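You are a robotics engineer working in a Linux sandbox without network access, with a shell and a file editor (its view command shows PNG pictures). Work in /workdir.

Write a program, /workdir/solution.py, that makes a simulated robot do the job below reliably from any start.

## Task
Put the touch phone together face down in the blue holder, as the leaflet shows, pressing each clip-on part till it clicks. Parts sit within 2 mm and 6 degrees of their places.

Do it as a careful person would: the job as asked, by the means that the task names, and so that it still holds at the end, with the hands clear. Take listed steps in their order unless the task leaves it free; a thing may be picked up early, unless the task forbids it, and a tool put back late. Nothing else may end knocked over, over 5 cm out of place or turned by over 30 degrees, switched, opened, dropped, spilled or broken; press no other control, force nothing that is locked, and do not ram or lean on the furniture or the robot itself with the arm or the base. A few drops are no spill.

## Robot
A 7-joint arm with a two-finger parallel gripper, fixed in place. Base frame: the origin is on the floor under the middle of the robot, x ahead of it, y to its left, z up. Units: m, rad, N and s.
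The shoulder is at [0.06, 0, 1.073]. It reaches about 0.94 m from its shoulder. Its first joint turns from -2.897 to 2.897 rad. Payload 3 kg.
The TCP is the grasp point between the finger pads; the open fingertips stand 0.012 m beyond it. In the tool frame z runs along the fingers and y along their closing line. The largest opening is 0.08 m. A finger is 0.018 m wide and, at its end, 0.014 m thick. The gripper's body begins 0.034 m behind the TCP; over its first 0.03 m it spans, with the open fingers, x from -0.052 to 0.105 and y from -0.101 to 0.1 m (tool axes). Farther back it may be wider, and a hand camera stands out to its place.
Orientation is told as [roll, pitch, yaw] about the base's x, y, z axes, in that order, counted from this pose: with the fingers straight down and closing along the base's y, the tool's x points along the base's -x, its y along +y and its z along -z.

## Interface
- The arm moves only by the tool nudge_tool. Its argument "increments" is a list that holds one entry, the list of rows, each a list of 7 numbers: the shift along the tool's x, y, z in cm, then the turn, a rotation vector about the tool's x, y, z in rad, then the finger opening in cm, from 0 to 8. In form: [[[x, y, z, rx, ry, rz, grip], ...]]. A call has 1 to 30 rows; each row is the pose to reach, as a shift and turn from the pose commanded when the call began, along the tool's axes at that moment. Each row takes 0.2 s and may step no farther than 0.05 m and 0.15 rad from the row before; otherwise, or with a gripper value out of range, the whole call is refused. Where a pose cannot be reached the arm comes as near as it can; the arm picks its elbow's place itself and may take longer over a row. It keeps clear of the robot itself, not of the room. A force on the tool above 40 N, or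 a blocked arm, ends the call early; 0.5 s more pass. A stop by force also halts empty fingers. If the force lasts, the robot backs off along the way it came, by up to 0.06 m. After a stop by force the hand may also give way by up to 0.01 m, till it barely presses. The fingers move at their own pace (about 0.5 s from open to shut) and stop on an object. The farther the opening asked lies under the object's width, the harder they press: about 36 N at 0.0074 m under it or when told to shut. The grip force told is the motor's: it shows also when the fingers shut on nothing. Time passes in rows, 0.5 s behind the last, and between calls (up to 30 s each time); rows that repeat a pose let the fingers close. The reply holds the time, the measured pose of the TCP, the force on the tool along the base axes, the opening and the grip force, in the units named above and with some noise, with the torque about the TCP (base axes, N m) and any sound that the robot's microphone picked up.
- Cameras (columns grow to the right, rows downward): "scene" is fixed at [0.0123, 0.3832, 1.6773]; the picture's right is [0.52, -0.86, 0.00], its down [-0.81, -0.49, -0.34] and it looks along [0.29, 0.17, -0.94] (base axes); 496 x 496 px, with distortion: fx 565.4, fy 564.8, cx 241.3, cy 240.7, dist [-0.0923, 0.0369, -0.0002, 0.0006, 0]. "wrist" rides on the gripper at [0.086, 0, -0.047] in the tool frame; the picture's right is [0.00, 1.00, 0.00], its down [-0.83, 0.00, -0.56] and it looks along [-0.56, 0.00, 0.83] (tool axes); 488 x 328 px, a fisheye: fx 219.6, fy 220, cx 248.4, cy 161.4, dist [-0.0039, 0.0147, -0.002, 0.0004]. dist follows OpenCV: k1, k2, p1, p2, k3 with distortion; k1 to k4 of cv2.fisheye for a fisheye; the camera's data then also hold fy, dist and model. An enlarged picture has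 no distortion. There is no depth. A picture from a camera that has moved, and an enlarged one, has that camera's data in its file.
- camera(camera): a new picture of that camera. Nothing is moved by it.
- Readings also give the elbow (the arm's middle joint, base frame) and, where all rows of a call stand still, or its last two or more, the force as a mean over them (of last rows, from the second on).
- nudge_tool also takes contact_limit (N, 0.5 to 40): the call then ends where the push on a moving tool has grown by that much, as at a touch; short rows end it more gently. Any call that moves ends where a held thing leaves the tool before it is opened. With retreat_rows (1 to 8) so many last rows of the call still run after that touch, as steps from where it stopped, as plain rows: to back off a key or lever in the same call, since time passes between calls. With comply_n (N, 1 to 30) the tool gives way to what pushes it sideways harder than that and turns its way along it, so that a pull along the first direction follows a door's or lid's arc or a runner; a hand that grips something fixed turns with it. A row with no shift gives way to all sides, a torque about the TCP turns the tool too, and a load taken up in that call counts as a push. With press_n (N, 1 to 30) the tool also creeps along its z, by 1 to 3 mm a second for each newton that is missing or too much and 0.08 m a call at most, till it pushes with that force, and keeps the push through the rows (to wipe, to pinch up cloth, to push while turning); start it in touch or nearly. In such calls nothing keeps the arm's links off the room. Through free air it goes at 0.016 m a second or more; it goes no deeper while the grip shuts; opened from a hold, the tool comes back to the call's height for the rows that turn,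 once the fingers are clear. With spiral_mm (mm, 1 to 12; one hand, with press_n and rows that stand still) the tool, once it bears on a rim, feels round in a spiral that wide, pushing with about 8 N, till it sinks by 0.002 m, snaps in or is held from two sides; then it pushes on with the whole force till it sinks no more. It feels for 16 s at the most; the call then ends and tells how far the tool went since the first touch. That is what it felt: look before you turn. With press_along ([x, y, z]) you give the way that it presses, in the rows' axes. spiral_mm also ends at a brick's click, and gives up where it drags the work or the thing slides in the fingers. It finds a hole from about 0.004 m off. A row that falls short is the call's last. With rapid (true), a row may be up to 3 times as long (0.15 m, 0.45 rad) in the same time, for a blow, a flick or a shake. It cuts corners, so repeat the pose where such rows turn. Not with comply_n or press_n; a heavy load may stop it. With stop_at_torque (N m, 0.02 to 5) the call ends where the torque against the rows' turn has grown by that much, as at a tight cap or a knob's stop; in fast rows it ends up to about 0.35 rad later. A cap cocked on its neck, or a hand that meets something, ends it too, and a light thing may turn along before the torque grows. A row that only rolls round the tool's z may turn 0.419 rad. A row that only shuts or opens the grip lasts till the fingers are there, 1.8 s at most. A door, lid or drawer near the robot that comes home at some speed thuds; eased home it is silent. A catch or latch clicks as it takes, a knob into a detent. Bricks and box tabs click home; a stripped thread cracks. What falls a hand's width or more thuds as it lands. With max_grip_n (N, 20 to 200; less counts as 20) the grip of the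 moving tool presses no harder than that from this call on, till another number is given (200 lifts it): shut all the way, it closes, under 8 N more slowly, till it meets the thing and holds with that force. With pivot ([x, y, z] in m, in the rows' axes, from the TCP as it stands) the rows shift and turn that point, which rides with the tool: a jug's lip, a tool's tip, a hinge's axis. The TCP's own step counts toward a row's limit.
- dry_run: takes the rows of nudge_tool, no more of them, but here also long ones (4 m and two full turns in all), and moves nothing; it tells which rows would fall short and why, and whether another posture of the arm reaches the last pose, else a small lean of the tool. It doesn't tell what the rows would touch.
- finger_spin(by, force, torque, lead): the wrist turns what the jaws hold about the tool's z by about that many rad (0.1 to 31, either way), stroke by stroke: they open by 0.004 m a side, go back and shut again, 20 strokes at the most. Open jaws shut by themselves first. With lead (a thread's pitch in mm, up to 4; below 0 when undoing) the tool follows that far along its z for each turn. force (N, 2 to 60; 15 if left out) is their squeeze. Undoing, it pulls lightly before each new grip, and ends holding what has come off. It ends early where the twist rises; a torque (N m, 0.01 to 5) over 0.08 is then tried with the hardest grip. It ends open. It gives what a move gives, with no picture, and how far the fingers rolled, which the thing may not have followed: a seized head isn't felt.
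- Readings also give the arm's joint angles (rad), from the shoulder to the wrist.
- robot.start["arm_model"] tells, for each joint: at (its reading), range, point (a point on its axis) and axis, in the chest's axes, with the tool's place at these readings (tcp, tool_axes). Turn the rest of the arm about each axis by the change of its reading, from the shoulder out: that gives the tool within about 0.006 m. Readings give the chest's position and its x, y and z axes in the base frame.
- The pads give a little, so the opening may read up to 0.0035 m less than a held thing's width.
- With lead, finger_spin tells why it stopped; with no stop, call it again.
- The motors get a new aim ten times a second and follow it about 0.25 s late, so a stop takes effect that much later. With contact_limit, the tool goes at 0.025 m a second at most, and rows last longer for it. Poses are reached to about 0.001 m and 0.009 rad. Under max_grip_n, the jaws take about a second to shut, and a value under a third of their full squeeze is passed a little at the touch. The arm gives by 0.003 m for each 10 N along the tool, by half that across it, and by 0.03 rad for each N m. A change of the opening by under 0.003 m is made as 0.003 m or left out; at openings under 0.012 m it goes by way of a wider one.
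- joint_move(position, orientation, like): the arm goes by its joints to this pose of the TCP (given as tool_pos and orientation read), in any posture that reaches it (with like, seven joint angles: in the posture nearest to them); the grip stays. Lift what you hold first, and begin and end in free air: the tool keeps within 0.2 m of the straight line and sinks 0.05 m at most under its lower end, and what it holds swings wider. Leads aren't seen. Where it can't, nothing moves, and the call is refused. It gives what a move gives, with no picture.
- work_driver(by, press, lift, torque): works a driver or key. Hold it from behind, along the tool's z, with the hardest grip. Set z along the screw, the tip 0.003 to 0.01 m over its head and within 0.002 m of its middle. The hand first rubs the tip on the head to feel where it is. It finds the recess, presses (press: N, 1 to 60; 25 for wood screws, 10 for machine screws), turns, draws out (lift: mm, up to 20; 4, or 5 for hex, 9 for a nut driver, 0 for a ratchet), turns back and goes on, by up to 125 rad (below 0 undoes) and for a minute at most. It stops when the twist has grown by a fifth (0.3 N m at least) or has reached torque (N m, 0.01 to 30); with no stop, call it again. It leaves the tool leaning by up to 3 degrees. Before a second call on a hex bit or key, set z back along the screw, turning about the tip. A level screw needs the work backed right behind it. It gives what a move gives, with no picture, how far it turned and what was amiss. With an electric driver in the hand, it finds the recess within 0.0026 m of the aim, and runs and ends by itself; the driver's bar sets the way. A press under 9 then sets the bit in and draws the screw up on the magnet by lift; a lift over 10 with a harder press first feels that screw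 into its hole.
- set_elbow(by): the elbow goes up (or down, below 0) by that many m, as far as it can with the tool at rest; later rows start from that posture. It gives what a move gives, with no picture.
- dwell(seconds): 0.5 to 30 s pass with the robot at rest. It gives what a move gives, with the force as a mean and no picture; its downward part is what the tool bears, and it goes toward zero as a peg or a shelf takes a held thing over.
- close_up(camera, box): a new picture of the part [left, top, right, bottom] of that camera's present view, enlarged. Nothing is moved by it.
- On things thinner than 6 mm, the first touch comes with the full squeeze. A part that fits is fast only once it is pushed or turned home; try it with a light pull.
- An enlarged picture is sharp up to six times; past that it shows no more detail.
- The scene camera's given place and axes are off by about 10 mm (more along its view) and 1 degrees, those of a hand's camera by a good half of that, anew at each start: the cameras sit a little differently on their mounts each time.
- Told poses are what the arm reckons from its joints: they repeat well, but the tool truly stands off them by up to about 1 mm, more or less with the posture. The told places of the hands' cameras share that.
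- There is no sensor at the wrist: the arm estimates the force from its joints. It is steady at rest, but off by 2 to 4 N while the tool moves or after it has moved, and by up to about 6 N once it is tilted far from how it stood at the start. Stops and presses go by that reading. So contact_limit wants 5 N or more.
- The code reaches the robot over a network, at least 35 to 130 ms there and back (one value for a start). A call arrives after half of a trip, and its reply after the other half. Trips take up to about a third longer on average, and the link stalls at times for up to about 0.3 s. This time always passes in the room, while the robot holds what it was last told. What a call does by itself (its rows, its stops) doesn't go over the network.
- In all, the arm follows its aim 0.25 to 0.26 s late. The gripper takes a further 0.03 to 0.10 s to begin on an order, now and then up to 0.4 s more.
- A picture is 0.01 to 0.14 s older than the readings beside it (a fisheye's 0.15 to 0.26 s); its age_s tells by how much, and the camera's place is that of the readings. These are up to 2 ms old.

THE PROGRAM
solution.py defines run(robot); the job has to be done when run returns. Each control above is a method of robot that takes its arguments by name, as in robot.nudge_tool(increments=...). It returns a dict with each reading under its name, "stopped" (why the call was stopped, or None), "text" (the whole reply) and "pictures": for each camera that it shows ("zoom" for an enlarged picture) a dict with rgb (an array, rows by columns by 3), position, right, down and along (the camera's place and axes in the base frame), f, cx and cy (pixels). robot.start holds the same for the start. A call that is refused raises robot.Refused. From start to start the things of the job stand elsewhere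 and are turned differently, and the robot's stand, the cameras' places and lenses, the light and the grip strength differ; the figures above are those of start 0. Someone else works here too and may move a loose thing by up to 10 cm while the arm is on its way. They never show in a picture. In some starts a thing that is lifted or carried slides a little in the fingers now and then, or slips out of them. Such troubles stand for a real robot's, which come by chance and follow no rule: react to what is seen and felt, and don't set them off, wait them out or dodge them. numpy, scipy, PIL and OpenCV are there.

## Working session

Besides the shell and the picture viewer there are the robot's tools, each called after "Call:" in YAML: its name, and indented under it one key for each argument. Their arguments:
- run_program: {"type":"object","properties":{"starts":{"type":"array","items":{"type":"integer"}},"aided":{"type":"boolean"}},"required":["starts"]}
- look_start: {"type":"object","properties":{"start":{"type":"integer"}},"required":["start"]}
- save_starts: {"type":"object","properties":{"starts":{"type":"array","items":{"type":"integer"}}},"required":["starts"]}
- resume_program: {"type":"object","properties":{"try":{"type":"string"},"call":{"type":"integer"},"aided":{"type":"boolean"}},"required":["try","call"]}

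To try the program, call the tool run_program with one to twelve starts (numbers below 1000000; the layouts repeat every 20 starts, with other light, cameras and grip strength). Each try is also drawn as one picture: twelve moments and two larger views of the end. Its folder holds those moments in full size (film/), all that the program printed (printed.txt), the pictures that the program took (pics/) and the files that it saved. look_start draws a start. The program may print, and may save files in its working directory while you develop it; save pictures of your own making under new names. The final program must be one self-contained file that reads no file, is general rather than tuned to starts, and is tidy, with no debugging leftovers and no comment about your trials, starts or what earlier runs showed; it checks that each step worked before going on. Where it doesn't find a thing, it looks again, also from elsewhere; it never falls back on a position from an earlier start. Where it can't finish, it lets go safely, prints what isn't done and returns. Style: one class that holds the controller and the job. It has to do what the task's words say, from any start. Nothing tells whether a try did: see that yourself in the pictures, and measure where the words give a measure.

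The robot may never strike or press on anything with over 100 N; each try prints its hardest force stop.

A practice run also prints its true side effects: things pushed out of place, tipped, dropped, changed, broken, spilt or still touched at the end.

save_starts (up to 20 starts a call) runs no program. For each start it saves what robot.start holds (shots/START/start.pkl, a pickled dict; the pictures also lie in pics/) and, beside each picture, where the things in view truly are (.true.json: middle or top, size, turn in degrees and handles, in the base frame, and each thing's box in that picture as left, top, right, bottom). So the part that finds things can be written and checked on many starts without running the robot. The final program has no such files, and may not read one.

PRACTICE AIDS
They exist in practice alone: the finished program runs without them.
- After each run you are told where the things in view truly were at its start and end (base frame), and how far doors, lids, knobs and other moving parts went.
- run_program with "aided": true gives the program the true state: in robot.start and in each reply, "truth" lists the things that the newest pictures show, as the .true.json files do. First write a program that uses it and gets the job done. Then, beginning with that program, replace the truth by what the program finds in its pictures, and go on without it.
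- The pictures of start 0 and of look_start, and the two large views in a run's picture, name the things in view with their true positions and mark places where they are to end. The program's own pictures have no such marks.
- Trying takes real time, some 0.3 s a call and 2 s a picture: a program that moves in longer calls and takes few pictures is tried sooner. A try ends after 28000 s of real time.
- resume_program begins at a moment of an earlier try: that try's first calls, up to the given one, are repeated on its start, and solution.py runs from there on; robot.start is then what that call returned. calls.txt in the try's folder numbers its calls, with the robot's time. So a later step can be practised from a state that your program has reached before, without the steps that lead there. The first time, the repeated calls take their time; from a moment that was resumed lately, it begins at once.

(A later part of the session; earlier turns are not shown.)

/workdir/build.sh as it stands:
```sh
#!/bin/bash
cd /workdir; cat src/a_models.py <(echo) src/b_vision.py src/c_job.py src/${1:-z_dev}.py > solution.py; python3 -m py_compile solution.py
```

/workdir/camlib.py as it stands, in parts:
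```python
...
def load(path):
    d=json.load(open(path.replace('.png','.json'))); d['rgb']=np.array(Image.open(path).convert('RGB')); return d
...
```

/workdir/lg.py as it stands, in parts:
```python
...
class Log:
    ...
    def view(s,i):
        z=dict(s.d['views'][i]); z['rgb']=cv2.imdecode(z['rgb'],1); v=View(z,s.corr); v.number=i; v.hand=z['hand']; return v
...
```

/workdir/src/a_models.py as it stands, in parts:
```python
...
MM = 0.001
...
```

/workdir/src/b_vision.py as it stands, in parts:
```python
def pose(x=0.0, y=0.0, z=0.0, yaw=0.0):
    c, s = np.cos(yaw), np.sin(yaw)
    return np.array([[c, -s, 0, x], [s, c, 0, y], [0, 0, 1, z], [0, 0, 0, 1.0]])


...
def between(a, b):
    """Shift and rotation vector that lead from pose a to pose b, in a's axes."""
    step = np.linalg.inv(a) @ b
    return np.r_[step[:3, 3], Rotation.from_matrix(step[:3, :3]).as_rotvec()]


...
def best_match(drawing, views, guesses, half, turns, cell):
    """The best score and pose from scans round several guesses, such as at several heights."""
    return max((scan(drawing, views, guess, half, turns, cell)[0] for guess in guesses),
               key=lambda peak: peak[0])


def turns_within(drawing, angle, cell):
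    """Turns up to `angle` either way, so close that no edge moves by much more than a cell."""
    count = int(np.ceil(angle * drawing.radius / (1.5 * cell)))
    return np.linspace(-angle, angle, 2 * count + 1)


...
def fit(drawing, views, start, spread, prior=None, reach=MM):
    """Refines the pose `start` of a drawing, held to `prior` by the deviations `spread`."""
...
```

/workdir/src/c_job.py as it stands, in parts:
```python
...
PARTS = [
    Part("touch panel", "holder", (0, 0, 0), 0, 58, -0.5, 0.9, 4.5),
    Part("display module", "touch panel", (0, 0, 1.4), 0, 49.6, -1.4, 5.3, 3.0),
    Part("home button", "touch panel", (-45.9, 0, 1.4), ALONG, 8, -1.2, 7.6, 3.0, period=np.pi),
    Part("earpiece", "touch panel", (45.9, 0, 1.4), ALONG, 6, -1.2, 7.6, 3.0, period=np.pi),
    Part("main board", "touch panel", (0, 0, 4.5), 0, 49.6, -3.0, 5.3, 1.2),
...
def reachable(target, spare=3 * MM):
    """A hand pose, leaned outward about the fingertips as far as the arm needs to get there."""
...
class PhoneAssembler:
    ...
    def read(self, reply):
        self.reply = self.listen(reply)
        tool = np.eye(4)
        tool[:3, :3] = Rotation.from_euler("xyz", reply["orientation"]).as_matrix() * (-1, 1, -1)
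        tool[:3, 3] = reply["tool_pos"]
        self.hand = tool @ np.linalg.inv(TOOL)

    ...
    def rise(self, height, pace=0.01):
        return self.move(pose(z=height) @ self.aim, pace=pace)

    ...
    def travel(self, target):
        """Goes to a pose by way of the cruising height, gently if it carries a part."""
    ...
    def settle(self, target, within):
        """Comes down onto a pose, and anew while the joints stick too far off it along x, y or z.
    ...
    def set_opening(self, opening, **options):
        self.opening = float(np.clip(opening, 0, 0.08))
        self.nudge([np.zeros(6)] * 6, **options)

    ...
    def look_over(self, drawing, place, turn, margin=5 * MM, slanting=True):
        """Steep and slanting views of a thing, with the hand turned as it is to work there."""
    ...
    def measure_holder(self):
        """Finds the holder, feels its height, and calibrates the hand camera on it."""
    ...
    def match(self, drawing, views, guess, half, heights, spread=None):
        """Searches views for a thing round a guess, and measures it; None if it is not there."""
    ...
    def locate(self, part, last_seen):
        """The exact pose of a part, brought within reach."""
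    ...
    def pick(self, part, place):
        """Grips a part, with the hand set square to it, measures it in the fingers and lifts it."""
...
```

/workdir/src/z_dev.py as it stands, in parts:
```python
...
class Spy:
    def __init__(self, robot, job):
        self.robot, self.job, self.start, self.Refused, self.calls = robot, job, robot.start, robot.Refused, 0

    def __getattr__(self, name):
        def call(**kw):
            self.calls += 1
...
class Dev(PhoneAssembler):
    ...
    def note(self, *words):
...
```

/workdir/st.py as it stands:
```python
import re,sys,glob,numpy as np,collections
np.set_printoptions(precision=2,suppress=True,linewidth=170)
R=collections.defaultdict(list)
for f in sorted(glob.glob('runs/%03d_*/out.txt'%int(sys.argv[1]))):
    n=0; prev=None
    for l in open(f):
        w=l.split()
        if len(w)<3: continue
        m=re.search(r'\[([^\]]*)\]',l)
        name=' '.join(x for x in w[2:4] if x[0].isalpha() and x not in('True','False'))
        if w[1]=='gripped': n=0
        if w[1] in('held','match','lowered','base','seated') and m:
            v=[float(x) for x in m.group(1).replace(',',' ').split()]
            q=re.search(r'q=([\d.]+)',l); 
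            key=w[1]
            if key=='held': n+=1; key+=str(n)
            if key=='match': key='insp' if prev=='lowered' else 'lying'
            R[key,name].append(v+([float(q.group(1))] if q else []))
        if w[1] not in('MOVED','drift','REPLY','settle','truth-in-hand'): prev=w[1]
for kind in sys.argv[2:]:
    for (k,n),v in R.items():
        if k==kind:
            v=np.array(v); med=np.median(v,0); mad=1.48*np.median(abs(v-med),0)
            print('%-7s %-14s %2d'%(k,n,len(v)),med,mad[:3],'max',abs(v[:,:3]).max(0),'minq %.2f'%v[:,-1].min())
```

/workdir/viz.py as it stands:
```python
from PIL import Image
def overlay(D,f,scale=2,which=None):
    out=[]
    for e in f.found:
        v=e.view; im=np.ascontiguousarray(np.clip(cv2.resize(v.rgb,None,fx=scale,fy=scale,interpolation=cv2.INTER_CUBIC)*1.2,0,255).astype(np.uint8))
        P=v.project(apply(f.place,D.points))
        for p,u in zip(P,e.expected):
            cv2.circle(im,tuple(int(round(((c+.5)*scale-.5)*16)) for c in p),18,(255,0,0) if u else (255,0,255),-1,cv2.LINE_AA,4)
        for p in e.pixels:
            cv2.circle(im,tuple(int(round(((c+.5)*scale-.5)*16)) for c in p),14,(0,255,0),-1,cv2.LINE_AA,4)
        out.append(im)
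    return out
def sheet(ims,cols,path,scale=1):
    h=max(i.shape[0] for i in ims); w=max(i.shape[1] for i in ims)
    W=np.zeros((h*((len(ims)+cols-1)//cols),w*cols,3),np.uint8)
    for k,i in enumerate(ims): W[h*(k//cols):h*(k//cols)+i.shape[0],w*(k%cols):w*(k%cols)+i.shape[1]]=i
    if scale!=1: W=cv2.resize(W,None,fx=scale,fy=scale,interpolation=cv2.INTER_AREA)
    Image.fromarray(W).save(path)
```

View /workdir/pics/o.png

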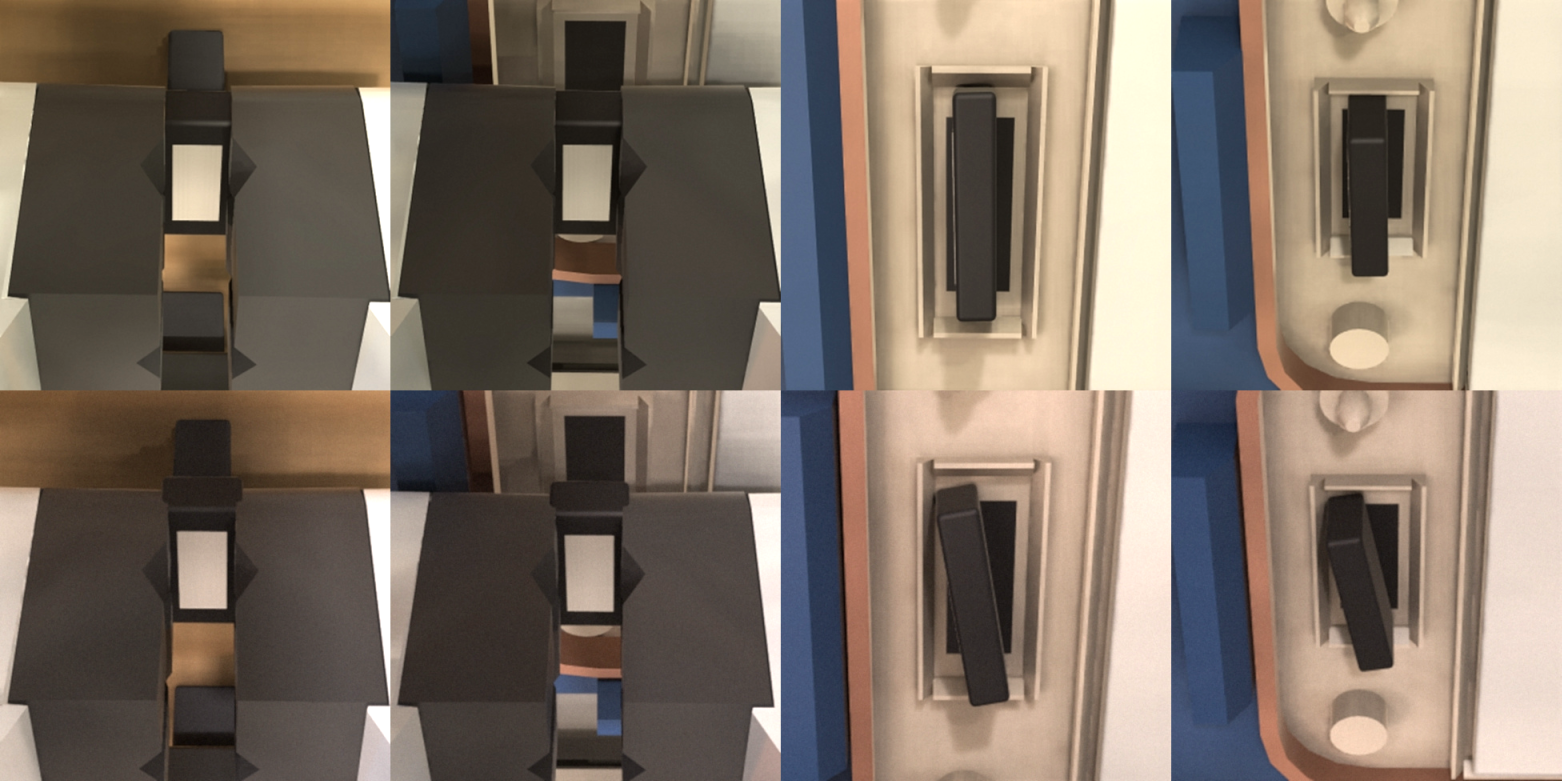

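```bash
cd /workdir && grep -n 'Part("' src/c_job_v3.bak; grep -hB5 -A1 "left the tool" runs/012_start[356]/out.txt | grep -vE "drift|settle" | cut -c1-150; for r in 12 13 24 25; do echo run $r; python3 st.py $r lowered seated insp 2>&1 | grep -E "home|earp|coin|ringer" | cut -c1-150; done
```

```text
20:    Part("touch panel", "holder", (0, 0, 0), 0, 58, 0.7, 0.7, 4.5),
21:    Part("display module", "touch panel", (0, 0, 1.4), 0, 49.6, 0.8, 5.0, 3.0),
22:    Part("home button", "touch panel", (-45.9, 0, 1.4), ALONG, 8, 1.0, 7.6, 3.0, period=np.pi),
23:    Part("earpiece", "touch panel", (45.9, 0, 1.4), ALONG, 6, 1.0, 7.6, 3.0, period=np.pi),
24:    Part("main board", "touch panel", (0, 0, 4.5), 0, 49.6, -0.9, 5.0, 1.2),
25:    Part("camera", "main board", (44, 8, 1.2), 0, 9, 1.5, 3.7, 7.1, True, np.pi / 2),
26:    Part("shield can", "main board", (-2, 0, 1.2), 0, 18, 0.2, 1.8, 2.3, True, np.pi),
27:    Part("inner frame", "touch panel", (0, 0, 4.5), 0, 58, 0.5, 1.0, 4.5, True),
28:    Part("coin motor", "inner frame", (43.9, -13, 4.5), ALONG, 10, 1.0, 7.5, 3.3, period=0.01),
29:    Part("ringer", "inner frame", (-45.9, 0, 4.5), ALONG, 10, 1.2, 6.6, 3.8, period=np.pi),
30:    Part("memory card", "inner frame", (24, 15, 6.1), 0, 11, -0.9, 7.5, 1.1, True),
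31:    Part("sim card", "inner frame", (24, -11, 6.1), 0, 25, -0.9, 7.5, 0.85, True),
32:    Part("battery", "inner frame", (-12, 0, 4.5), 0, 37.6, 1.2, 6.6, 4.7, True),
33:    Part("back cover", "inner frame", (0, 0, 5.5), 0, 58, 0.5, 1.0, 5.3, True),
c382 candidates memory card 0.60[  71.6 -105.6   -2.   100. ] 0.43[-160.8 -122.4   -2.  -100. ] 0.42[ -70.8 -112.8   -2.     0. ]
c386 match memory card 0.82 [   0.62    0.7     0.11    0.05    0.09 -103.77] q=0.89 w=0.73 fit#56 v124
c390 gripped memory card 0.0101 21.90 [-0.6, 0.5, 0.9] [0.26 0.   0.96]
c391 REPLY ['stopped in row 3: the held thing left the tool; the commande']
c391 TROUBLE the memory card was not lifted [  71.96 -105.17    0.85   -2.      0.01   -5.81]
--
c89 gripped display module 0.0491 17.20 [-0.4, -0.7, -0.8] [ 0.21  0.   -0.71]
c92 truth-in-hand [-0.53 -0.21 -1.2 ]
c92 held display module 0.0491 0.74 [ 0.11  0.07 -0.29  0.1   1.4   0.75] q=1.00 w=1.00 fit#10 v34
c94 truth-in-hand [ 0.1  -0.42 -1.  ]
c94 held display module 0.0491 0.70 [-0.16 -0.01 -0.14 -0.68 -2.36 -0.33] q=1.00 w=1.00 fit#11 v35
c95 REPLY ['stopped in row 4: the held thing left the tool; the commande']
c95 TROUBLE the display module met something over its seat [-0.29 -0.05  9.91  5.    4.   -1.38]
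--
c145 match display module 0.80 [-0.02 -0.49  2.43 18.17 -0.72 17.16] q=0.89 w=0.81 fit#15 v51
c149 gripped display module 0.0564 18.00 [-0.5, -1.1, 0.7] [-0.18  0.   -0.69]
c149 TROUBLE the display module was not lifted [-177.8   -56.88    0.22   19.02   -1.81   19.65]
c150 REPLY ['stopped in row 8: the held thing left the tool; the commande']
c156 base touch panel [ 0.21  0.39 -0.12  0.   -0.3   4.17] q=0.16 w=0.01 fit#16 v53
--
c427 TROUBLE the sim card was not lifted [  47.31 -122.91   -0.9     0.09   -4.     45.23]
c435 base inner frame [-0.05  0.88  0.08  0.14 -0.83  7.99] q=0.87 w=0.56 fit#65 v137
c437 candidates sim card 0.84[  47.23 -120.95  -14.     -0.  ] 0.55[  49.63 -108.95   -2.   2562.88]
c441 match sim card 0.82 [ 0.09 -1.58  1.28  5.45 -4.35 44.23] q=1.00 w=1.00 fit#66 v140
c444 REPLY ['stopped in row 3: the held thing left the tool; the commande']
c444 gripped sim card 0.0042 0.10 [-3.1, 0.7, -0.1] [0.31 0.   0.98]
--
c452 base inner frame [-0.02  0.04  0.12  0.03 -0.65  0.61] q=0.92 w=0.40 fit#67 v142
c454 candidates sim card 0.81[  47.73 -120.18  -14.     -0.  ] 0.52[  49.33 -106.58  -14.   2562.88]
c458 match sim card 0.83 [-0.64 -0.71  1.11  6.25  1.02 31.87] q=1.00 w=1.00 fit#68 v145
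c461 gripped sim card 0.0240 18.10 [-0.6, 1.5, 0.6] [0.08 0.   0.7 ]
c462 REPLY ['stopped in row 3: the held thing left the tool; the commande']
c462 TROUBLE the sim card was not lifted [  46.8  -121.39    2.      8.96    2.16   35.23]
--
c472 candidates sim card 0.81[  46.7  -117.71  -14.     -0.  ] 0.54[  49.9  -131.31  -14.    496.04]
c476 match sim card 0.84 [ 0.13 -1.03  1.22  6.07 -2.76 24.93] q=1.00 w=1.00 fit#70 v150
c480 gripped sim card 0.0240 17.80 [-1.9, 0.3, 2.7] [-0.04  0.    0.82]
c481 REPLY ['stopped in row 3: the held thing left the tool; the commande']
c481 TROUBLE the sim card was not lifted [  46.95 -119.08    1.4     7.06   -4.91   24.25]
c489 base inner frame [ 0.08  0.08 -0.07  0.01 -0.82 -0.23] q=0.93 w=0.40 fit#71 v152
c491 candidates sim card 0.82[  46.78 -113.25  -14.     -0.  ] 0.55[  49.18 -127.65  -14.    496.04]
c495 match sim card 0.84 [-0.1  -2.43  1.32  6.11 -3.75  2.49] q=1.00 w=1.00 fit#72 v155
c498 gripped sim card 0.0240 17.50 [-3.5, 0.4, 1.5] [-0.3   0.    0.62]
c499 REPLY ['stopped in row 3: the held thing left the tool; the commande']
c499 TROUBLE the sim card was not lifted [  47.07 -115.6     1.7     2.01   -3.99    5.24]
run 12
lowered home button     8 [-0.14 -0.17  5.38 -0.81  0.33 -0.41] [0.21 0.12 0.27] max [0.31 0.27 5.92] minq -5.81
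lowered earpiece        8 [ 0.06  0.12  5.27  1.93 -1.17  0.31] [0.16 0.23 0.67] max [0.32 0.38 5.8 ] minq -3.46
lowered coin motor      9 [0.09 0.   2.03 0.05 2.08 2.7 ] [0.36 0.04 0.37] max [0.4  0.32 2.57] minq 0.71
lowered ringer          7 [ 0.09  0.03  0.57  0.11 -2.24  0.13] [0.21 0.4  0.31] max [0.31 0.4  1.44] minq -4.27
seated  home button     8 [0.47 0.55 0.34] [0.3  0.38 0.12] max [0.84 1.02 0.65] minq 0.14
seated  earpiece        9 [0.39 0.49 0.48] [0.33 0.27 0.38] max [1.91 1.44 0.98] minq 0.19
seated  coin motor      8 [0.27 0.41 0.38] [0.08 0.33 0.32] max [0.33 2.27 1.65] minq 0.11
seated  ringer          7 [0.32 0.2  0.2 ] [0.07 0.09 0.19] max [0.51 0.51 0.69] minq 0.07
insp    home button     8 [ -0.06  -0.18  -0.07 -15.48  -7.42  -4.08   0.91] [0.5  0.49 0.21] max [0.79 0.72 0.47] minq 0.76
insp    earpiece        8 [  0.15   0.04   0.12 -13.18  -6.68  -0.04   0.98] [0.38 0.75 0.51] max [1.4  1.15 0.84] minq 0.74
insp    coin motor      9 [-0.14  0.01  0.29 -7.71 -0.56  0.02  0.97] [0.22 0.56 0.33] max [0.32 2.73 0.86] minq 0.64
insp    ringer          7 [-0.22 -0.19  0.13 -4.32 -6.83  1.05  0.99] [0.31 0.12 0.25] max [0.43 0.52 0.6 ] minq 0.80
run 13
lowered home button     7 [ 0.1   0.08  7.28  0.01 -1.49 -1.52] [0.27 0.07 0.15] max [0.33 0.29 7.64] minq -5.45
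lowered earpiece        7 [-0.07  0.    7.27 -0.13  1.08 -2.24] [0.12 0.44 0.4 ] max [0.73 0.49 7.86] minq -3.45
lowered coin motor      7 [-0.08  0.03  4.27  0.02  2.12  0.77] [0.21 0.06 0.18] max [0.43 0.23 4.71] minq -4.12
lowered ringer          7 [-0.14  0.03  2.67  0.24 -0.18 -1.37] [0.07 0.16 0.25] max [0.41 0.37 3.41] minq -3.21
seated  home button     8 [-0.12 -0.14 -0.02 -5.12 -4.82  3.34] [0.5  0.53 0.18] max [0.88 5.18 0.77] minq -19.48
seated  earpiece        8 [ 0.04  0.36 -0.03 -7.86 -4.8   0.14] [0.27 0.34 0.24] max [1.41 0.67 0.41] minq -42.00
seated  coin motor      7 [ 0.14  0.15 -0.09 -1.92 -0.4   0.01] [0.4  0.7  0.21] max [0.57 0.79 0.23] minq -0.08
seated  ringer          7 [ -0.05   0.06   0.14  -2.96 -10.44  -3.64] [0.18 0.22 0.28] max [0.39 0.36 0.52] minq -8.20
run 24
lowered home button    12 [-0.09  0.05  7.83 -0.01  0.41 -0.96] [0.23 0.2  0.42] max [0.58 0.48 8.12] minq -4.49
lowered earpiece       12 [-0.15 -0.12  7.36  0.04  0.9   0.33] [0.27 0.19 0.38] max [0.54 0.47 8.07] minq -3.21
lowered coin motor     12 [ 0.04 -0.05  4.2   0.99  2.12 -0.97] [0.21 0.13 0.31] max [0.37 0.28 4.61] minq -5.49
lowered ringer         12 [ 0.05 -0.07  2.79  1.41 -0.42  0.32] [0.33 0.21 0.64] max [0.36 0.56 3.27] minq -3.96
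seated  home button    16 [ -0.06  -0.13  -0.01 -13.68  -4.06   1.22] [0.38 0.29 0.5 ] max [1.12 5.76 1.49] minq -19.65
seated  earpiece       12 [ 0.01  0.41 -0.24 -8.26 -0.08  7.15] [0.18 0.28 0.24] max [0.63 0.68 0.53] minq -39.46
seated  coin motor     14 [-0.06  0.06 -0.03  1.5   0.14  0.02] [0.37 0.36 0.1 ] max [0.61 2.3  1.16] minq -0.09
seated  ringer         12 [-0.09 -0.07  0.18 -4.36 -5.37 -0.71] [0.36 0.13 0.27] max [0.63 0.55 0.67] minq -22.58
run 25
lowered home button    12 [-0.12  0.3   7.35  0.03  0.4   0.6 ] [0.17 0.32 0.48] max [0.31 0.62 8.5 ] minq -3.98
lowered earpiece       12 [-0.04 -0.01  7.21  0.01  0.68 -0.93] [0.18 0.09 0.35] max [0.36 0.32 8.36] minq -3.87
lowered coin motor     10 [ 0.15  0.1   4.3   0.01 -0.2  -1.09] [0.11 0.18 0.33] max [0.38 0.37 4.77] minq -6.13
lowered ringer         10 [-0.06  0.03  2.98  0.08  0.71  1.19] [0.23 0.17 0.16] max [0.42 0.25 3.64] minq -3.22
seated  home button    15 [ -0.2   -0.09   0.06 -15.21  -5.66   7.61] [0.38 0.37 0.31] max [2.45 1.22 1.46] minq -66.19
seated  earpiece       11 [  0.08   0.2    0.05 -12.46  -2.24   1.77] [0.43 0.49 0.25] max [2.37 0.65 0.91] minq -13.92
seated  coin motor     11 [ 0.03 -0.08  0.12 -3.14  1.89  0.07] [0.33 0.31 0.25] max [0.67 2.09 0.56] minq -0.11
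seated  ringer         10 [-0.1  -0.04  0.15 -2.56 -2.26  6.96] [0.33 0.22 0.25] max [0.5  0.6  0.53] minq -9.46
```

```bash
cd /workdir && python3 - <<'E'
exec(open('lg.py').read())
L=Log('25:30')
txt=open(L.dir+'/out.txt').read()
import re
print([l[:60] for l in txt.split('\n') if re.search('base|match (home|earp)',l)][:9])
f=[x for x in L.fits if x[0]=='base']
ims=[np.clip(L.view(n).rgb*1.2,0,255).astype(np.uint8) for n in f[2][3]]
f=[x for x in L.fits if x[0]=='match' and x[1] in('home button',)]
ims+=[np.clip(L.view(n).rgb*1.2,0,255).astype(np.uint8) for n in f[0][3]+f[-1][3]]
sheet(ims,3,'pics/o.png',1)
E
```

```text
['c30 base holder [-0.13 -0.19 -0.05 -0.01  0.15 -0.57] q=1.00', 'c74 base touch panel [-0.14 -0.11 -0.03 -0.12 -0.5   0.59] q', 'c99 base touch panel [-0.02 -0.11 -0.07 -0.16  0.06 -0.42] q', 'c103 match home button 0.78 [  -0.      0.58    0.09   -0.29', 'c120 match home button 0.76 [ 0.06 -0.04 -0.15  1.61 -9.98 -', 'c124 base touch panel [ 0.06  0.09 -0.03 -0.08 -0.39 -0.39] ', 'c128 match earpiece 0.91 [ -0.68  -0.16  -0.05  -0.11   0.  ', 'c145 match earpiece 0.87 [-0.35 -0.13 -0.2  12.42 -3.49  3.4', 'c149 base touch panel [ 0.04  0.05  0.05 -0.    0.29 -0.33] ']
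```

View /workdir/pics/o.png

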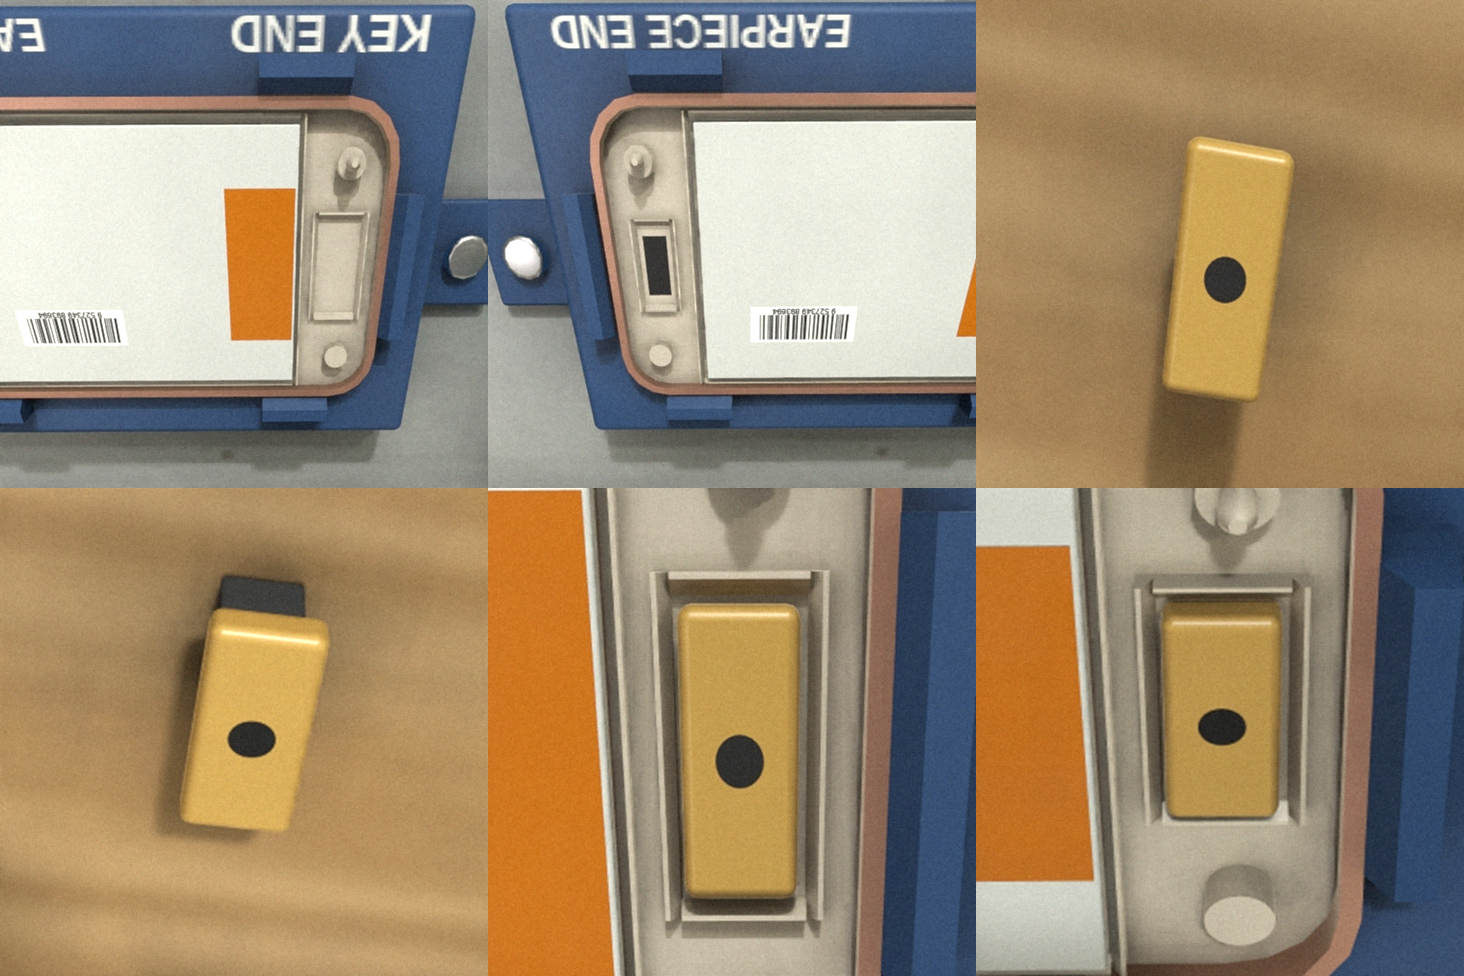

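```bash
cd /workdir && ls runs/025_start29/state_*; sed '/^def run(robot)/,$d' src/z_dev.py > src/z_base.py; cat > src/x_rel_tail.py <<'E'
def run(robot):
    import dataclasses
    job = Dev(robot)
    job.__dict__.update(pickle.load(open("/workdir/runs/025_start29/state_165.pkl", "rb")))
    part = PARTS[3]
    try:
        place = job.locate(part, None)
        part = dataclasses.replace(part, hold=0.5, floor=4.9)
        spot = job.placed["touch panel"] @ pose(0.008, 0, 4.4 * MM)
        for k in range(32):
            job.pick(part, place)
            down = spot @ pose(z=7.3 * MM) @ np.linalg.inv(job.held)
            job.travel(pose(z=0.008) @ down)
            job.settle(down, (1, 1, 1))
            before = job.hand @ job.held
            w = job.reply["grip_width"]
            m = k % 4
            if m == 0: job.set_opening(w + 6 * MM)
            if m == 1: job.set_opening(6.4 * MM)
            if m == 2: job.set_opening(w + 3.1 * MM)
            if m == 3:
                job.read(job.robot.nudge_tool(increments=[[[0, 0, 0, 0, 0, 0, g] for g in (.32, .32, .32, .64, .64, .64, .64)]])); job.opening = .0064
            job.note("opened", m, job.reply["grip_width"], job.reply["grip_force"], between(before, job.hand @ job.held) * 1000)
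            job.held = None
            job.rise(9 * MM, pace=3 * MM)
            views = job.look_over(part.drawing, spot, part.turn, 8 * MM)
            sc, near = best_match(part.drawing, views, [spot], (.007, .007), turns_within(part.drawing, .5, .0003), .0003)
            r = fit(part.drawing, views, near, np.array([.002, .002, .0001, .002, .002, .05]))
            place = r.place
            job.note("LANDED", m, sc, between(before, place) * 1000, r)
            if sc < .55: break
    except Exception:
        job.note("FAILED", traceback.format_exc()[-400:].replace("\n", " | "))
    job.out.close()
    pickle.dump(dict(views=job.log, fits=job.fits, correction=job.correction, placed=job.placed), open("log.pkl", "wb"))
E
cat src/z_base.py src/x_rel_tail.py > src/x_rel.py; ./build.sh x_rel; sed -n 163,167p runs/025_start29/calls.txt | cut -c1-120
```

```text
runs/025_start29/state_116.pkl
runs/025_start29/state_165.pkl
runs/025_start29/state_28.pkl
runs/025_start29/state_73.pkl
163 255.9 s close_up
164 257.2 s nudge_tool
165 257.6 s close_up
166 259.1 s nudge_tool
167 259.4 s close_up
```

Call:
resume_program:
  try: "025_start29"
  call: 165
  aided: true

```text
start 29: the program crashed; ended at 258 s after 0 calls; force stops 0; side effects: none; picture: runs/026_start29/film.png
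truly, at the start (base frame, m): touch panel middle [0.097, 0.73, 0.76], turned -45.0 degrees; white display module middle [0.156, 0.79, 0.757], turned -45.0 degrees; earpiece middle [0.157, 0.609, 0.757], turned -44.0 degrees; home button middle [0.192, 0.576, 0.757], turned -44.0 degrees; main board middle [0.213, 0.846, 0.757], turned -45.0 degrees; ringer middle [0.187, 0.641, 0.758], turned -44.0 degrees; coin motor middle [0.222, 0.607, 0.758], turned -44.0 degrees; shield can middle [0.226, 0.542, 0.757], turned -44.0 degrees; square camera middle [0.261, 0.509, 0.76], turned -44.0 degrees; inner frame middle [0.367, 0.46, 0.759], turned -45.0 degrees; yellow sim card middle [0.257, 0.574, 0.756], turned -44.0 degrees; memory card middle [0.291, 0.541, 0.756], turned -44.0 degrees; teal battery middle [0.426, 0.52, 0.758], turned -45.0 degrees; rose gold cover middle [0.484, 0.578, 0.759], turned -45.0 degrees; small parts rest middle [0.224, 0.575, 0.748], turned -44.0 degrees; frame rest middle [0.426, 0.52, 0.75], turned -45.0 degrees
truly, at the end (base frame, m): touch panel middle [0.316, 0.697, 0.762], turned -45.0 degrees; white display module middle [0.316, 0.697, 0.761], turned -45.0 degrees; home button middle [0.283, 0.73, 0.761], turned -45.0 degrees; main board middle [0.201, 0.835, 0.757], turned -45.0 degrees; ringer middle [0.187, 0.64, 0.758], turned -44.0 degrees; coin motor middle [0.222, 0.607, 0.758], turned -44.0 degrees; shield can middle [0.226, 0.542, 0.757], turned -44.0 degrees; square camera middle [0.261, 0.509, 0.76], turned -44.0 degrees; inner frame middle [0.367, 0.46, 0.759], turned -45.0 degrees; yellow sim card middle [0.257, 0.574, 0.756], turned -44.0 degrees; memory card middle [0.291, 0.541, 0.756], turned -44.0 degrees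; teal battery middle [0.426, 0.52, 0.758], turned -45.0 degrees; rose gold cover middle [0.484, 0.578, 0.759], turned -45.0 degrees; panel rest middle [0.145, 0.778, 0.748], turned -45.0 degrees; small parts rest middle [0.224, 0.575, 0.748], turned -44.0 degrees; leaflet middle [0.444, 0.826, 0.873], turned -45.0 degrees
Traceback (most recent call last):
  File "solution.py", line 1288, in run
    job = Dev(robot)
  File "solution.py", line 1236, in __init__
    super().__init__(Spy(robot, self))
    ~~~~~~~~~~~~~~~~^^^^^^^^^^^^^^^^^^
  File "solution.py", line 609, in __init__
    self.fisheye = robot.start["pictures"]["wrist"]
                   ~~~~~~~~~~~~~~~~~~~~~~~^^^^^^^^^
KeyError: 'wrist'
```

```bash
cd /workdir && python3 - <<'E'
s=open('src/z_dev.py').read()
s=s.replace('''robot.start, robot.Refused, 0
''','''robot.start, robot.Refused, 0
        if "wrist" not in (self.start.get("pictures") or {}):
            self.start = dict(robot.dwell(seconds=0.5), pictures=robot.camera(camera="wrist")["pictures"])
''')
open('src/z_dev.py','w').write(s)
E
sed '/^def run(robot)/,$d' src/z_dev.py > src/z_base.py; cat src/z_base.py src/x_rel_tail.py > src/x_rel.py; ./build.sh x_rel
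```

```text
(no output)
```

Call:
resume_program:
  try: "025_start29"
  call: 165
  aided: true

```text
start 29: the program ran to its end; ended at 329 s after 48 calls; force stops 0; side effects: none; picture: runs/027_start29/film.png
truly, at the start (base frame, m): touch panel middle [0.097, 0.73, 0.76], turned -45.0 degrees; white display module middle [0.156, 0.79, 0.757], turned -45.0 degrees; earpiece middle [0.157, 0.609, 0.757], turned -44.0 degrees; home button middle [0.192, 0.576, 0.757], turned -44.0 degrees; main board middle [0.213, 0.846, 0.757], turned -45.0 degrees; ringer middle [0.187, 0.641, 0.758], turned -44.0 degrees; coin motor middle [0.222, 0.607, 0.758], turned -44.0 degrees; shield can middle [0.226, 0.542, 0.757], turned -44.0 degrees; square camera middle [0.261, 0.509, 0.76], turned -44.0 degrees; inner frame middle [0.367, 0.46, 0.759], turned -45.0 degrees; yellow sim card middle [0.257, 0.574, 0.756], turned -44.0 degrees; memory card middle [0.291, 0.541, 0.756], turned -44.0 degrees; teal battery middle [0.426, 0.52, 0.758], turned -45.0 degrees; rose gold cover middle [0.484, 0.578, 0.759], turned -45.0 degrees; small parts rest middle [0.224, 0.575, 0.748], turned -44.0 degrees; frame rest middle [0.426, 0.52, 0.75], turned -45.0 degrees
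truly, at the end (base frame, m): touch panel middle [0.316, 0.697, 0.762], turned -45.0 degrees; white display module middle [0.316, 0.697, 0.761], turned -45.0 degrees; earpiece middle [0.315, 0.696, 0.763], turned -35.0 degrees; home button middle [0.283, 0.73, 0.761], turned -45.0 degrees; main board middle [0.201, 0.835, 0.757], turned -45.0 degrees; ringer middle [0.187, 0.64, 0.758], turned -44.0 degrees; coin motor middle [0.222, 0.607, 0.758], turned -44.0 degrees; square camera middle [0.261, 0.509, 0.76], turned -44.0 degrees; inner frame middle [0.367, 0.46, 0.759], turned -45.0 degrees; yellow sim card middle [0.257, 0.574, 0.756], turned -44.0 degrees; memory card middle [0.291, 0.541, 0.756], turned -44.0 degrees; teal battery middle [0.426, 0.52, 0.758], turned -45.0 degrees; rose gold cover middle [0.484, 0.578, 0.759], turned -45.0 degrees; small parts rest middle [0.224, 0.575, 0.748], turned -44.0 degrees; leaflet middle [0.444, 0.826, 0.873], turned -45.0 degrees; panel rest middle [0.145, 0.778, 0.748], turned -45.0 degrees
```

```bash
cd /workdir && grep -E "opened|LANDED|FAILED|gripped" runs/027_start29/out.txt | cut -c1-250; grep -A1 -E "nudge_tool 6 \[0\. +0\. +0\. +0\. +0\. +0\. +(1.1|0.64)" runs/027_start29/replies.txt | sed 's/| joint angles[^|]*|[^|]*//' | cut -c1-480
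```

```text
c21 gripped earpiece 0.0050 22.70 [-0.7, -0.1, -0.1] [ 0.55  0.   -0.98]
c27 opened 0 0.0110 0.0000 [ 0.02  0.    0.    0.03 -0.99  8.  ]
c32 LANDED 0 0.85 [   1.06    0.42   -7.67   -1.88    2.68 -258.57] q=1.00 w=1.00 fit#2 v9
c35 gripped earpiece 0.0050 21.50 [-1.2, -1.1, 0.9] [ 0.42  0.   -0.68]
c41 opened 1 0.0060 0.10 [-0.   0.   0.1  0.  -0.  -0. ]
c46 LANDED 1 0.51 [ -7.21  -2.67  -7.65  -0.62  -2.05 186.52] q=0.83 w=0.69 fit#4 v12
c27 nudge_tool 6 [0.  0.  0.  0.  0.  0.  1.1] {} STOP= None | clock: 301.9 | tool_pos: [0.3218, 0.6913, 0.7836] | orientation: [-0.004, -0.005, 0.785] | ft_force: [0.0, 0.6, 0.0] | mean force: [-0.1, 0.6, 0.04] | ft_torque: [-0.08, 0.15, -0.03] | grip_width: 0.011 | grip_force: 0.0 
c28 nudge_tool 6 [-0.  -0.  -0.9  0.   0.   0.   1.1] {} STOP= None | clock: 303.7 | tool_pos: [0.3219, 0.6913, 0.7922] | orientation: [-0.004, -0.005, 0.785] | ft_force: [-0.7, 0.7, -0.4] | mean force: [-0.85, 0.65, -0.59] | ft_torque: [0.04, 0.08, -0.18] | grip_width: 0.011 | grip_force: 0.1 
--
c41 nudge_tool 6 [0.   0.   0.   0.   0.   0.   0.64] {} STOP= None | clock: 323.2 | tool_pos: [0.3214, 0.6916, 0.7834] | orientation: [0.002, -0.005, 0.78] | ft_force: [-1.4, 1.1, 0.1] | mean force: [-1.34, 0.99, 0.1] | ft_torque: [-0.03, 0.05, -0.02] | grip_width: 0.006 | grip_force: 0.1 
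c42 nudge_tool 6 [-0.    0.   -0.9   0.   -0.   -0.    0.64] {} STOP= None | clock: 325.0 | tool_pos: [0.3217, 0.6918, 0.7922] | orientation: [0.002, -0.005, 0.78] | ft_force: [-0.1, 0.3, -1.8] | mean force: [-0.18, 0.31, -1.88] | ft_torque: [-0.06, 0.21, -0.23] | grip_width: 0.006 | grip_force: 0.1 
```

```bash
cd /workdir && cat > src/x_rel_tail.py <<'E'
def run(robot):
    import dataclasses
    job = Dev(robot)
    part = PARTS[3]
    try:
        job.measure_holder()
        job.placed["touch panel"] = job.placed["holder"]
        place = job.locate(part, None)
        part = dataclasses.replace(part, hold=0.5, floor=0.5)
        spot = job.placed["holder"]
        first = int(abs(robot.start["tool_pos"][0]) * 1e4)
        for k in range(first, first + 25):
            job.pick(part, place)
            down = reachable(spot @ pose(z=5.0 * MM) @ np.linalg.inv(job.held))
            job.travel(pose(z=0.008) @ down)
            job.settle(down, (1, 1, 1))
            before = job.hand @ job.held
            w = job.reply["grip_width"]
            m = k % 5
            if m == 0: job.set_opening(w + 6 * MM)
            if m == 1: job.set_opening(6.6 * MM)
            if m == 2: job.set_opening(w + 3.2 * MM)
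            if m == 3:
                job.read(job.robot.nudge_tool(increments=[[[0, 0, 0, 0, 0, 0, g] for g in np.linspace(0, .9, 28).tolist()]])); job.opening = .009
            if m == 4: job.set_opening(w + 20 * MM)
            job.note("opened", m, job.reply["grip_width"], job.reply["grip_force"], between(before, job.hand @ job.held) * 1000)
            job.held = None
            job.rise(9 * MM, pace=3 * MM)
            views = job.look_over(part.drawing, spot, part.turn, 14 * MM)
            sc, near = best_match(part.drawing, views, [spot], (.013, .013), turns_within(part.drawing, 1.2, .0003), .0003)
            r = fit(part.drawing, views, near, np.array([.002, .002, .0001, .002, .002, .05]))
            place = r.place
            job.note("LANDED", m, sc, between(before, place) * 1000, r)
            if sc < .55: break
    except Exception:
        job.note("FAILED", traceback.format_exc()[-400:].replace("\n", " | "))
    job.out.close()
    pickle.dump(dict(views=job.log, fits=job.fits, correction=job.correction, placed=job.placed), open("log.pkl", "wb"))
E
cat src/z_base.py src/x_rel_tail.py > src/x_rel.py; ./build.sh x_rel
```

```text
(no output)
```

Call:
run_program:
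  starts: [29,38,16]
  aided: true

```text
start 29: the program ran to its end; ended at 228 s after 145 calls; force stops 0; side effects: none; picture: runs/028_start29/film.png
truly, at the start (base frame, m): touch panel middle [0.097, 0.73, 0.76], turned -45.0 degrees; white display module middle [0.156, 0.79, 0.757], turned -45.0 degrees; earpiece middle [0.157, 0.609, 0.757], turned -44.0 degrees; home button middle [0.192, 0.576, 0.757], turned -44.0 degrees; main board middle [0.213, 0.846, 0.757], turned -45.0 degrees; ringer middle [0.187, 0.641, 0.758], turned -44.0 degrees; coin motor middle [0.222, 0.607, 0.758], turned -44.0 degrees; shield can middle [0.226, 0.542, 0.757], turned -44.0 degrees; square camera middle [0.261, 0.509, 0.76], turned -44.0 degrees; inner frame middle [0.367, 0.46, 0.759], turned -45.0 degrees; yellow sim card middle [0.257, 0.574, 0.756], turned -44.0 degrees; memory card middle [0.291, 0.541, 0.756], turned -44.0 degrees; teal battery middle [0.426, 0.52, 0.758], turned -45.0 degrees; rose gold cover middle [0.484, 0.578, 0.759], turned -45.0 degrees; small parts rest middle [0.224, 0.575, 0.748], turned -44.0 degrees; frame rest middle [0.426, 0.52, 0.75], turned -45.0 degrees
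truly, at the end (base frame, m): touch panel middle [0.097, 0.73, 0.76], turned -45.0 degrees; white display module middle [0.156, 0.79, 0.757], turned -45.0 degrees; earpiece middle [0.313, 0.699, 0.759], turned 135.0 degrees; main board middle [0.213, 0.846, 0.757], turned -45.0 degrees; ringer middle [0.187, 0.641, 0.758], turned -44.0 degrees; coin motor middle [0.222, 0.607, 0.758], turned -44.0 degrees; square camera middle [0.261, 0.509, 0.76], turned -44.0 degrees; inner frame middle [0.367, 0.46, 0.759], turned -45.0 degrees; yellow sim card middle [0.257, 0.574, 0.756], turned -44.0 degrees; memory card middle [0.291, 0.541, 0.756], turned -44.0 degrees; teal battery middle [0.426, 0.52, 0.758], turned -45.0 degrees; rose gold cover middle [0.484, 0.578, 0.759], turned -45.0 degrees; small parts rest middle [0.224, 0.575, 0.748], turned -44.0 degrees; leaflet middle [0.444, 0.826, 0.873], turned -45.0 degrees; panel rest middle [0.156, 0.79, 0.748], turned -45.0 degrees; frame rest middle [0.426, 0.52, 0.75], turned -45.0 degrees

start 38: the program ran to its end; ended at 639 s after 402 calls; force stops 0; side effects: none; picture: runs/028_start38/film.png
truly, at the start (base frame, m): touch panel middle [0.168, 0.73, 0.76], turned -45.0 degrees; white display module middle [0.227, 0.79, 0.757], turned -45.0 degrees; earpiece middle [0.23, 0.643, 0.757], turned -45.0 degrees; home button middle [0.264, 0.609, 0.757], turned -45.0 degrees; main board middle [0.284, 0.846, 0.757], turned -45.0 degrees; ringer middle [0.261, 0.674, 0.758], turned -45.0 degrees; shield can middle [0.298, 0.575, 0.757], turned -45.0 degrees; square camera middle [0.332, 0.541, 0.76], turned -45.0 degrees; inner frame middle [0.42, 0.459, 0.759], turned -43.0 degrees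; yellow sim card middle [0.329, 0.606, 0.756], turned -45.0 degrees; memory card middle [0.363, 0.572, 0.756], turned -45.0 degrees; teal battery middle [0.478, 0.52, 0.758], turned -43.0 degrees; rose gold cover middle [0.534, 0.58, 0.759], turned -43.0 degrees
truly, at the end (base frame, m): touch panel middle [0.168, 0.73, 0.76], turned -45.0 degrees; white display module middle [0.227, 0.79, 0.757], turned -45.0 degrees; earpiece middle [0.386, 0.698, 0.759], turned -46.0 degrees; home button middle [0.264, 0.609, 0.757], turned -45.0 degrees; main board middle [0.284, 0.846, 0.757], turned -45.0 degrees; ringer middle [0.261, 0.674, 0.758], turned -45.0 degrees; coin motor middle [0.295, 0.64, 0.758], turned -45.0 degrees; inner frame middle [0.42, 0.459, 0.759], turned -43.0 degrees; yellow sim card middle [0.329, 0.606, 0.756], turned -45.0 degrees; memory card middle [0.363, 0.572, 0.756], turned -45.0 degrees; teal battery middle [0.478, 0.52, 0.758], turned -43.0 degrees; rose gold cover middle [0.534, 0.58, 0.759], turned -43.0 degrees; small parts rest middle [0.296, 0.607, 0.748], turned -45.0 degrees; leaflet middle [0.515, 0.826, 0.873], turned -45.0 degrees; panel rest middle [0.227, 0.79, 0.748], turned -45.0 degrees; frame rest middle [0.478, 0.52, 0.75], turned -43.0 degrees

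start 16: the program ran to its end; ended at 664 s after 405 calls; force stops 0; side effects: none; picture: runs/028_start16/film.png
truly, at the start (base frame, m): touch panel middle [0.132, 0.624, 0.76], turned -45.0 degrees; white display module middle [0.192, 0.684, 0.757], turned -45.0 degrees; earpiece middle [0.194, 0.537, 0.757], turned -45.0 degrees; home button middle [0.228, 0.503, 0.757], turned -45.0 degrees; main board middle [0.248, 0.74, 0.757], turned -45.0 degrees; ringer middle [0.226, 0.568, 0.758], turned -45.0 degrees; coin motor middle [0.26, 0.534, 0.758], turned -45.0 degrees; shield can middle [0.262, 0.469, 0.757], turned -45.0 degrees; square camera middle [0.296, 0.435, 0.76], turned -45.0 degrees; inner frame middle [0.379, 0.348, 0.759], turned -44.0 degrees; yellow sim card middle [0.293, 0.5, 0.756], turned -45.0 degrees; memory card middle [0.327, 0.466, 0.756], turned -45.0 degrees; teal battery middle [0.437, 0.408, 0.758], turned -44.0 degrees; rose gold cover middle [0.494, 0.467, 0.759], turned -44.0 degrees; frame rest middle [0.437, 0.408, 0.75], turned -44.0 degrees; green charging lead middle [0.56, 0.228, 0.742]
truly, at the end (base frame, m): touch panel middle [0.132, 0.624, 0.76], turned -45.0 degrees; white display module middle [0.192, 0.684, 0.757], turned -45.0 degrees; earpiece middle [0.351, 0.591, 0.759], turned -50.0 degrees; home button middle [0.228, 0.503, 0.757], turned -45.0 degrees; main board middle [0.248, 0.74, 0.757], turned -45.0 degrees; ringer middle [0.226, 0.568, 0.758], turned -45.0 degrees; coin motor middle [0.26, 0.534, 0.758], turned -45.0 degrees; shield can middle [0.262, 0.469, 0.757], turned -45.0 degrees; yellow sim card middle [0.293, 0.5, 0.756], turned -45.0 degrees; memory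 card middle [0.327, 0.466, 0.756], turned -45.0 degrees; teal battery middle [0.437, 0.408, 0.758], turned -44.0 degrees; rose gold cover middle [0.494, 0.467, 0.759], turned -44.0 degrees; small parts rest middle [0.261, 0.501, 0.748], turned -45.0 degrees; leaflet middle [0.479, 0.72, 0.873], turned -45.0 degrees; panel rest middle [0.192, 0.684, 0.748], turned -45.0 degrees; frame rest middle [0.437, 0.408, 0.75], turned -44.0 degrees
```

```bash
cd /workdir && cat > t25.py <<'E'
import re,glob,collections,sys
R=collections.defaultdict(list)
for f in sorted(glob.glob('runs/%s_*/out.txt'%sys.argv[1])):
    for l in open(f):
        m=re.match(r'c\d+ LANDED (\d+) (\S+) \[([^\]]*)\]',l)
        if m:
            v=[float(x) for x in m.group(3).split()]
            R[m.group(1)].append('(%.1f %.1f %d%s)'%(v[0],v[1],v[5]*.0573,'' if float(m.group(2))>.55 else ' LOST'))
        if 'FAILED' in l: print(l[-150:])
for k in sorted(R): print(k,' '.join(R[k]))
E
python3 t25.py 028; grep -h opened runs/028_start38/out.txt | head -10 | cut -c1-90
```

```text
0 (0.1 0.1 2) (0.1 -0.2 0) (-0.1 -0.1 0) (-2.4 0.0 0) (-0.7 0.3 -5) (0.1 0.7 -1) (-0.2 0.3 0) (0.0 0.5 0) (-0.7 -1.0 1) (-1.5 -1.2 3) (-0.2 -0.1 0) (0.1 0.5 0)
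1 (-0.3 0.3 0) (0.7 0.8 1) (0.4 -0.4 -1) (-0.7 0.2 -1) (-1.3 -0.9 2) (0.3 0.3 0) (-2.9 -0.4 0 LOST) (-0.6 0.3 0) (-0.1 -0.2 1) (0.5 0.1 0) (-0.1 0.8 2) (-0.6 0.2 -4)
2 (0.1 -0.1 0) (1.9 -0.1 0) (1.0 0.4 1) (1.7 -0.2 0) (0.1 0.6 0) (1.1 -0.3 -2) (0.1 0.3 1) (-0.3 -0.5 -2) (-0.1 0.3 0) (0.1 0.0 0) (-0.1 0.2 -6)
3 (0.8 0.3 -1) (0.1 -0.2 -2) (-0.1 -0.0 0) (0.4 -0.5 2) (-0.1 -0.1 0) (0.3 0.9 -1) (-0.1 -0.5 0) (-0.5 0.5 0) (0.7 0.2 0) (-0.1 0.0 2) (-0.4 0.1 -1)
4 (-0.1 0.4 2) (-0.1 -0.3 0) (0.7 -0.3 -1) (3.2 0.1 -3) (0.1 0.1 0) (0.4 0.3 0) (0.1 -0.3 0) (0.7 0.6 2) (-1.1 0.2 -1) (0.1 0.2 -3) (-0.1 -0.5 0)
c51 opened 4 0.0249 0.10 [-0.  -0.   0.1 -0.   0.  -0. ]
c65 opened 0 0.0111 0.0000 [ 0.  0.  0. -0. -0.  0.]
c81 opened 1 0.0075 0.0000 [-0.   0.   0.1 -0.  -0.  -0. ]
c97 opened 2 0.0081 0.10 [ 0. -0.  0. -0.  0. -0.]
c111 opened 3 0.0084 0.10 [ 0.09 -0.23  0.01 -7.   -7.   -0.02]
c125 opened 4 0.0249 0.10 [-0.07 -0.07  0.1  -0.02 -0.01  8.  ]
c139 opened 0 0.0111 0.0000 [-0.07  0.04  0.1  -8.    6.    0.01]
c154 opened 1 0.0060 0.0000 [-0. -0.  0. -0.  0. -0.]
c168 opened 2 0.0081 0.0000 [-0.29 -0.83  0.2  -4.01 -5.    0.96]
c182 opened 3 0.0084 0.0000 [ 0.  0.  0. -0. -0.  0.]
```

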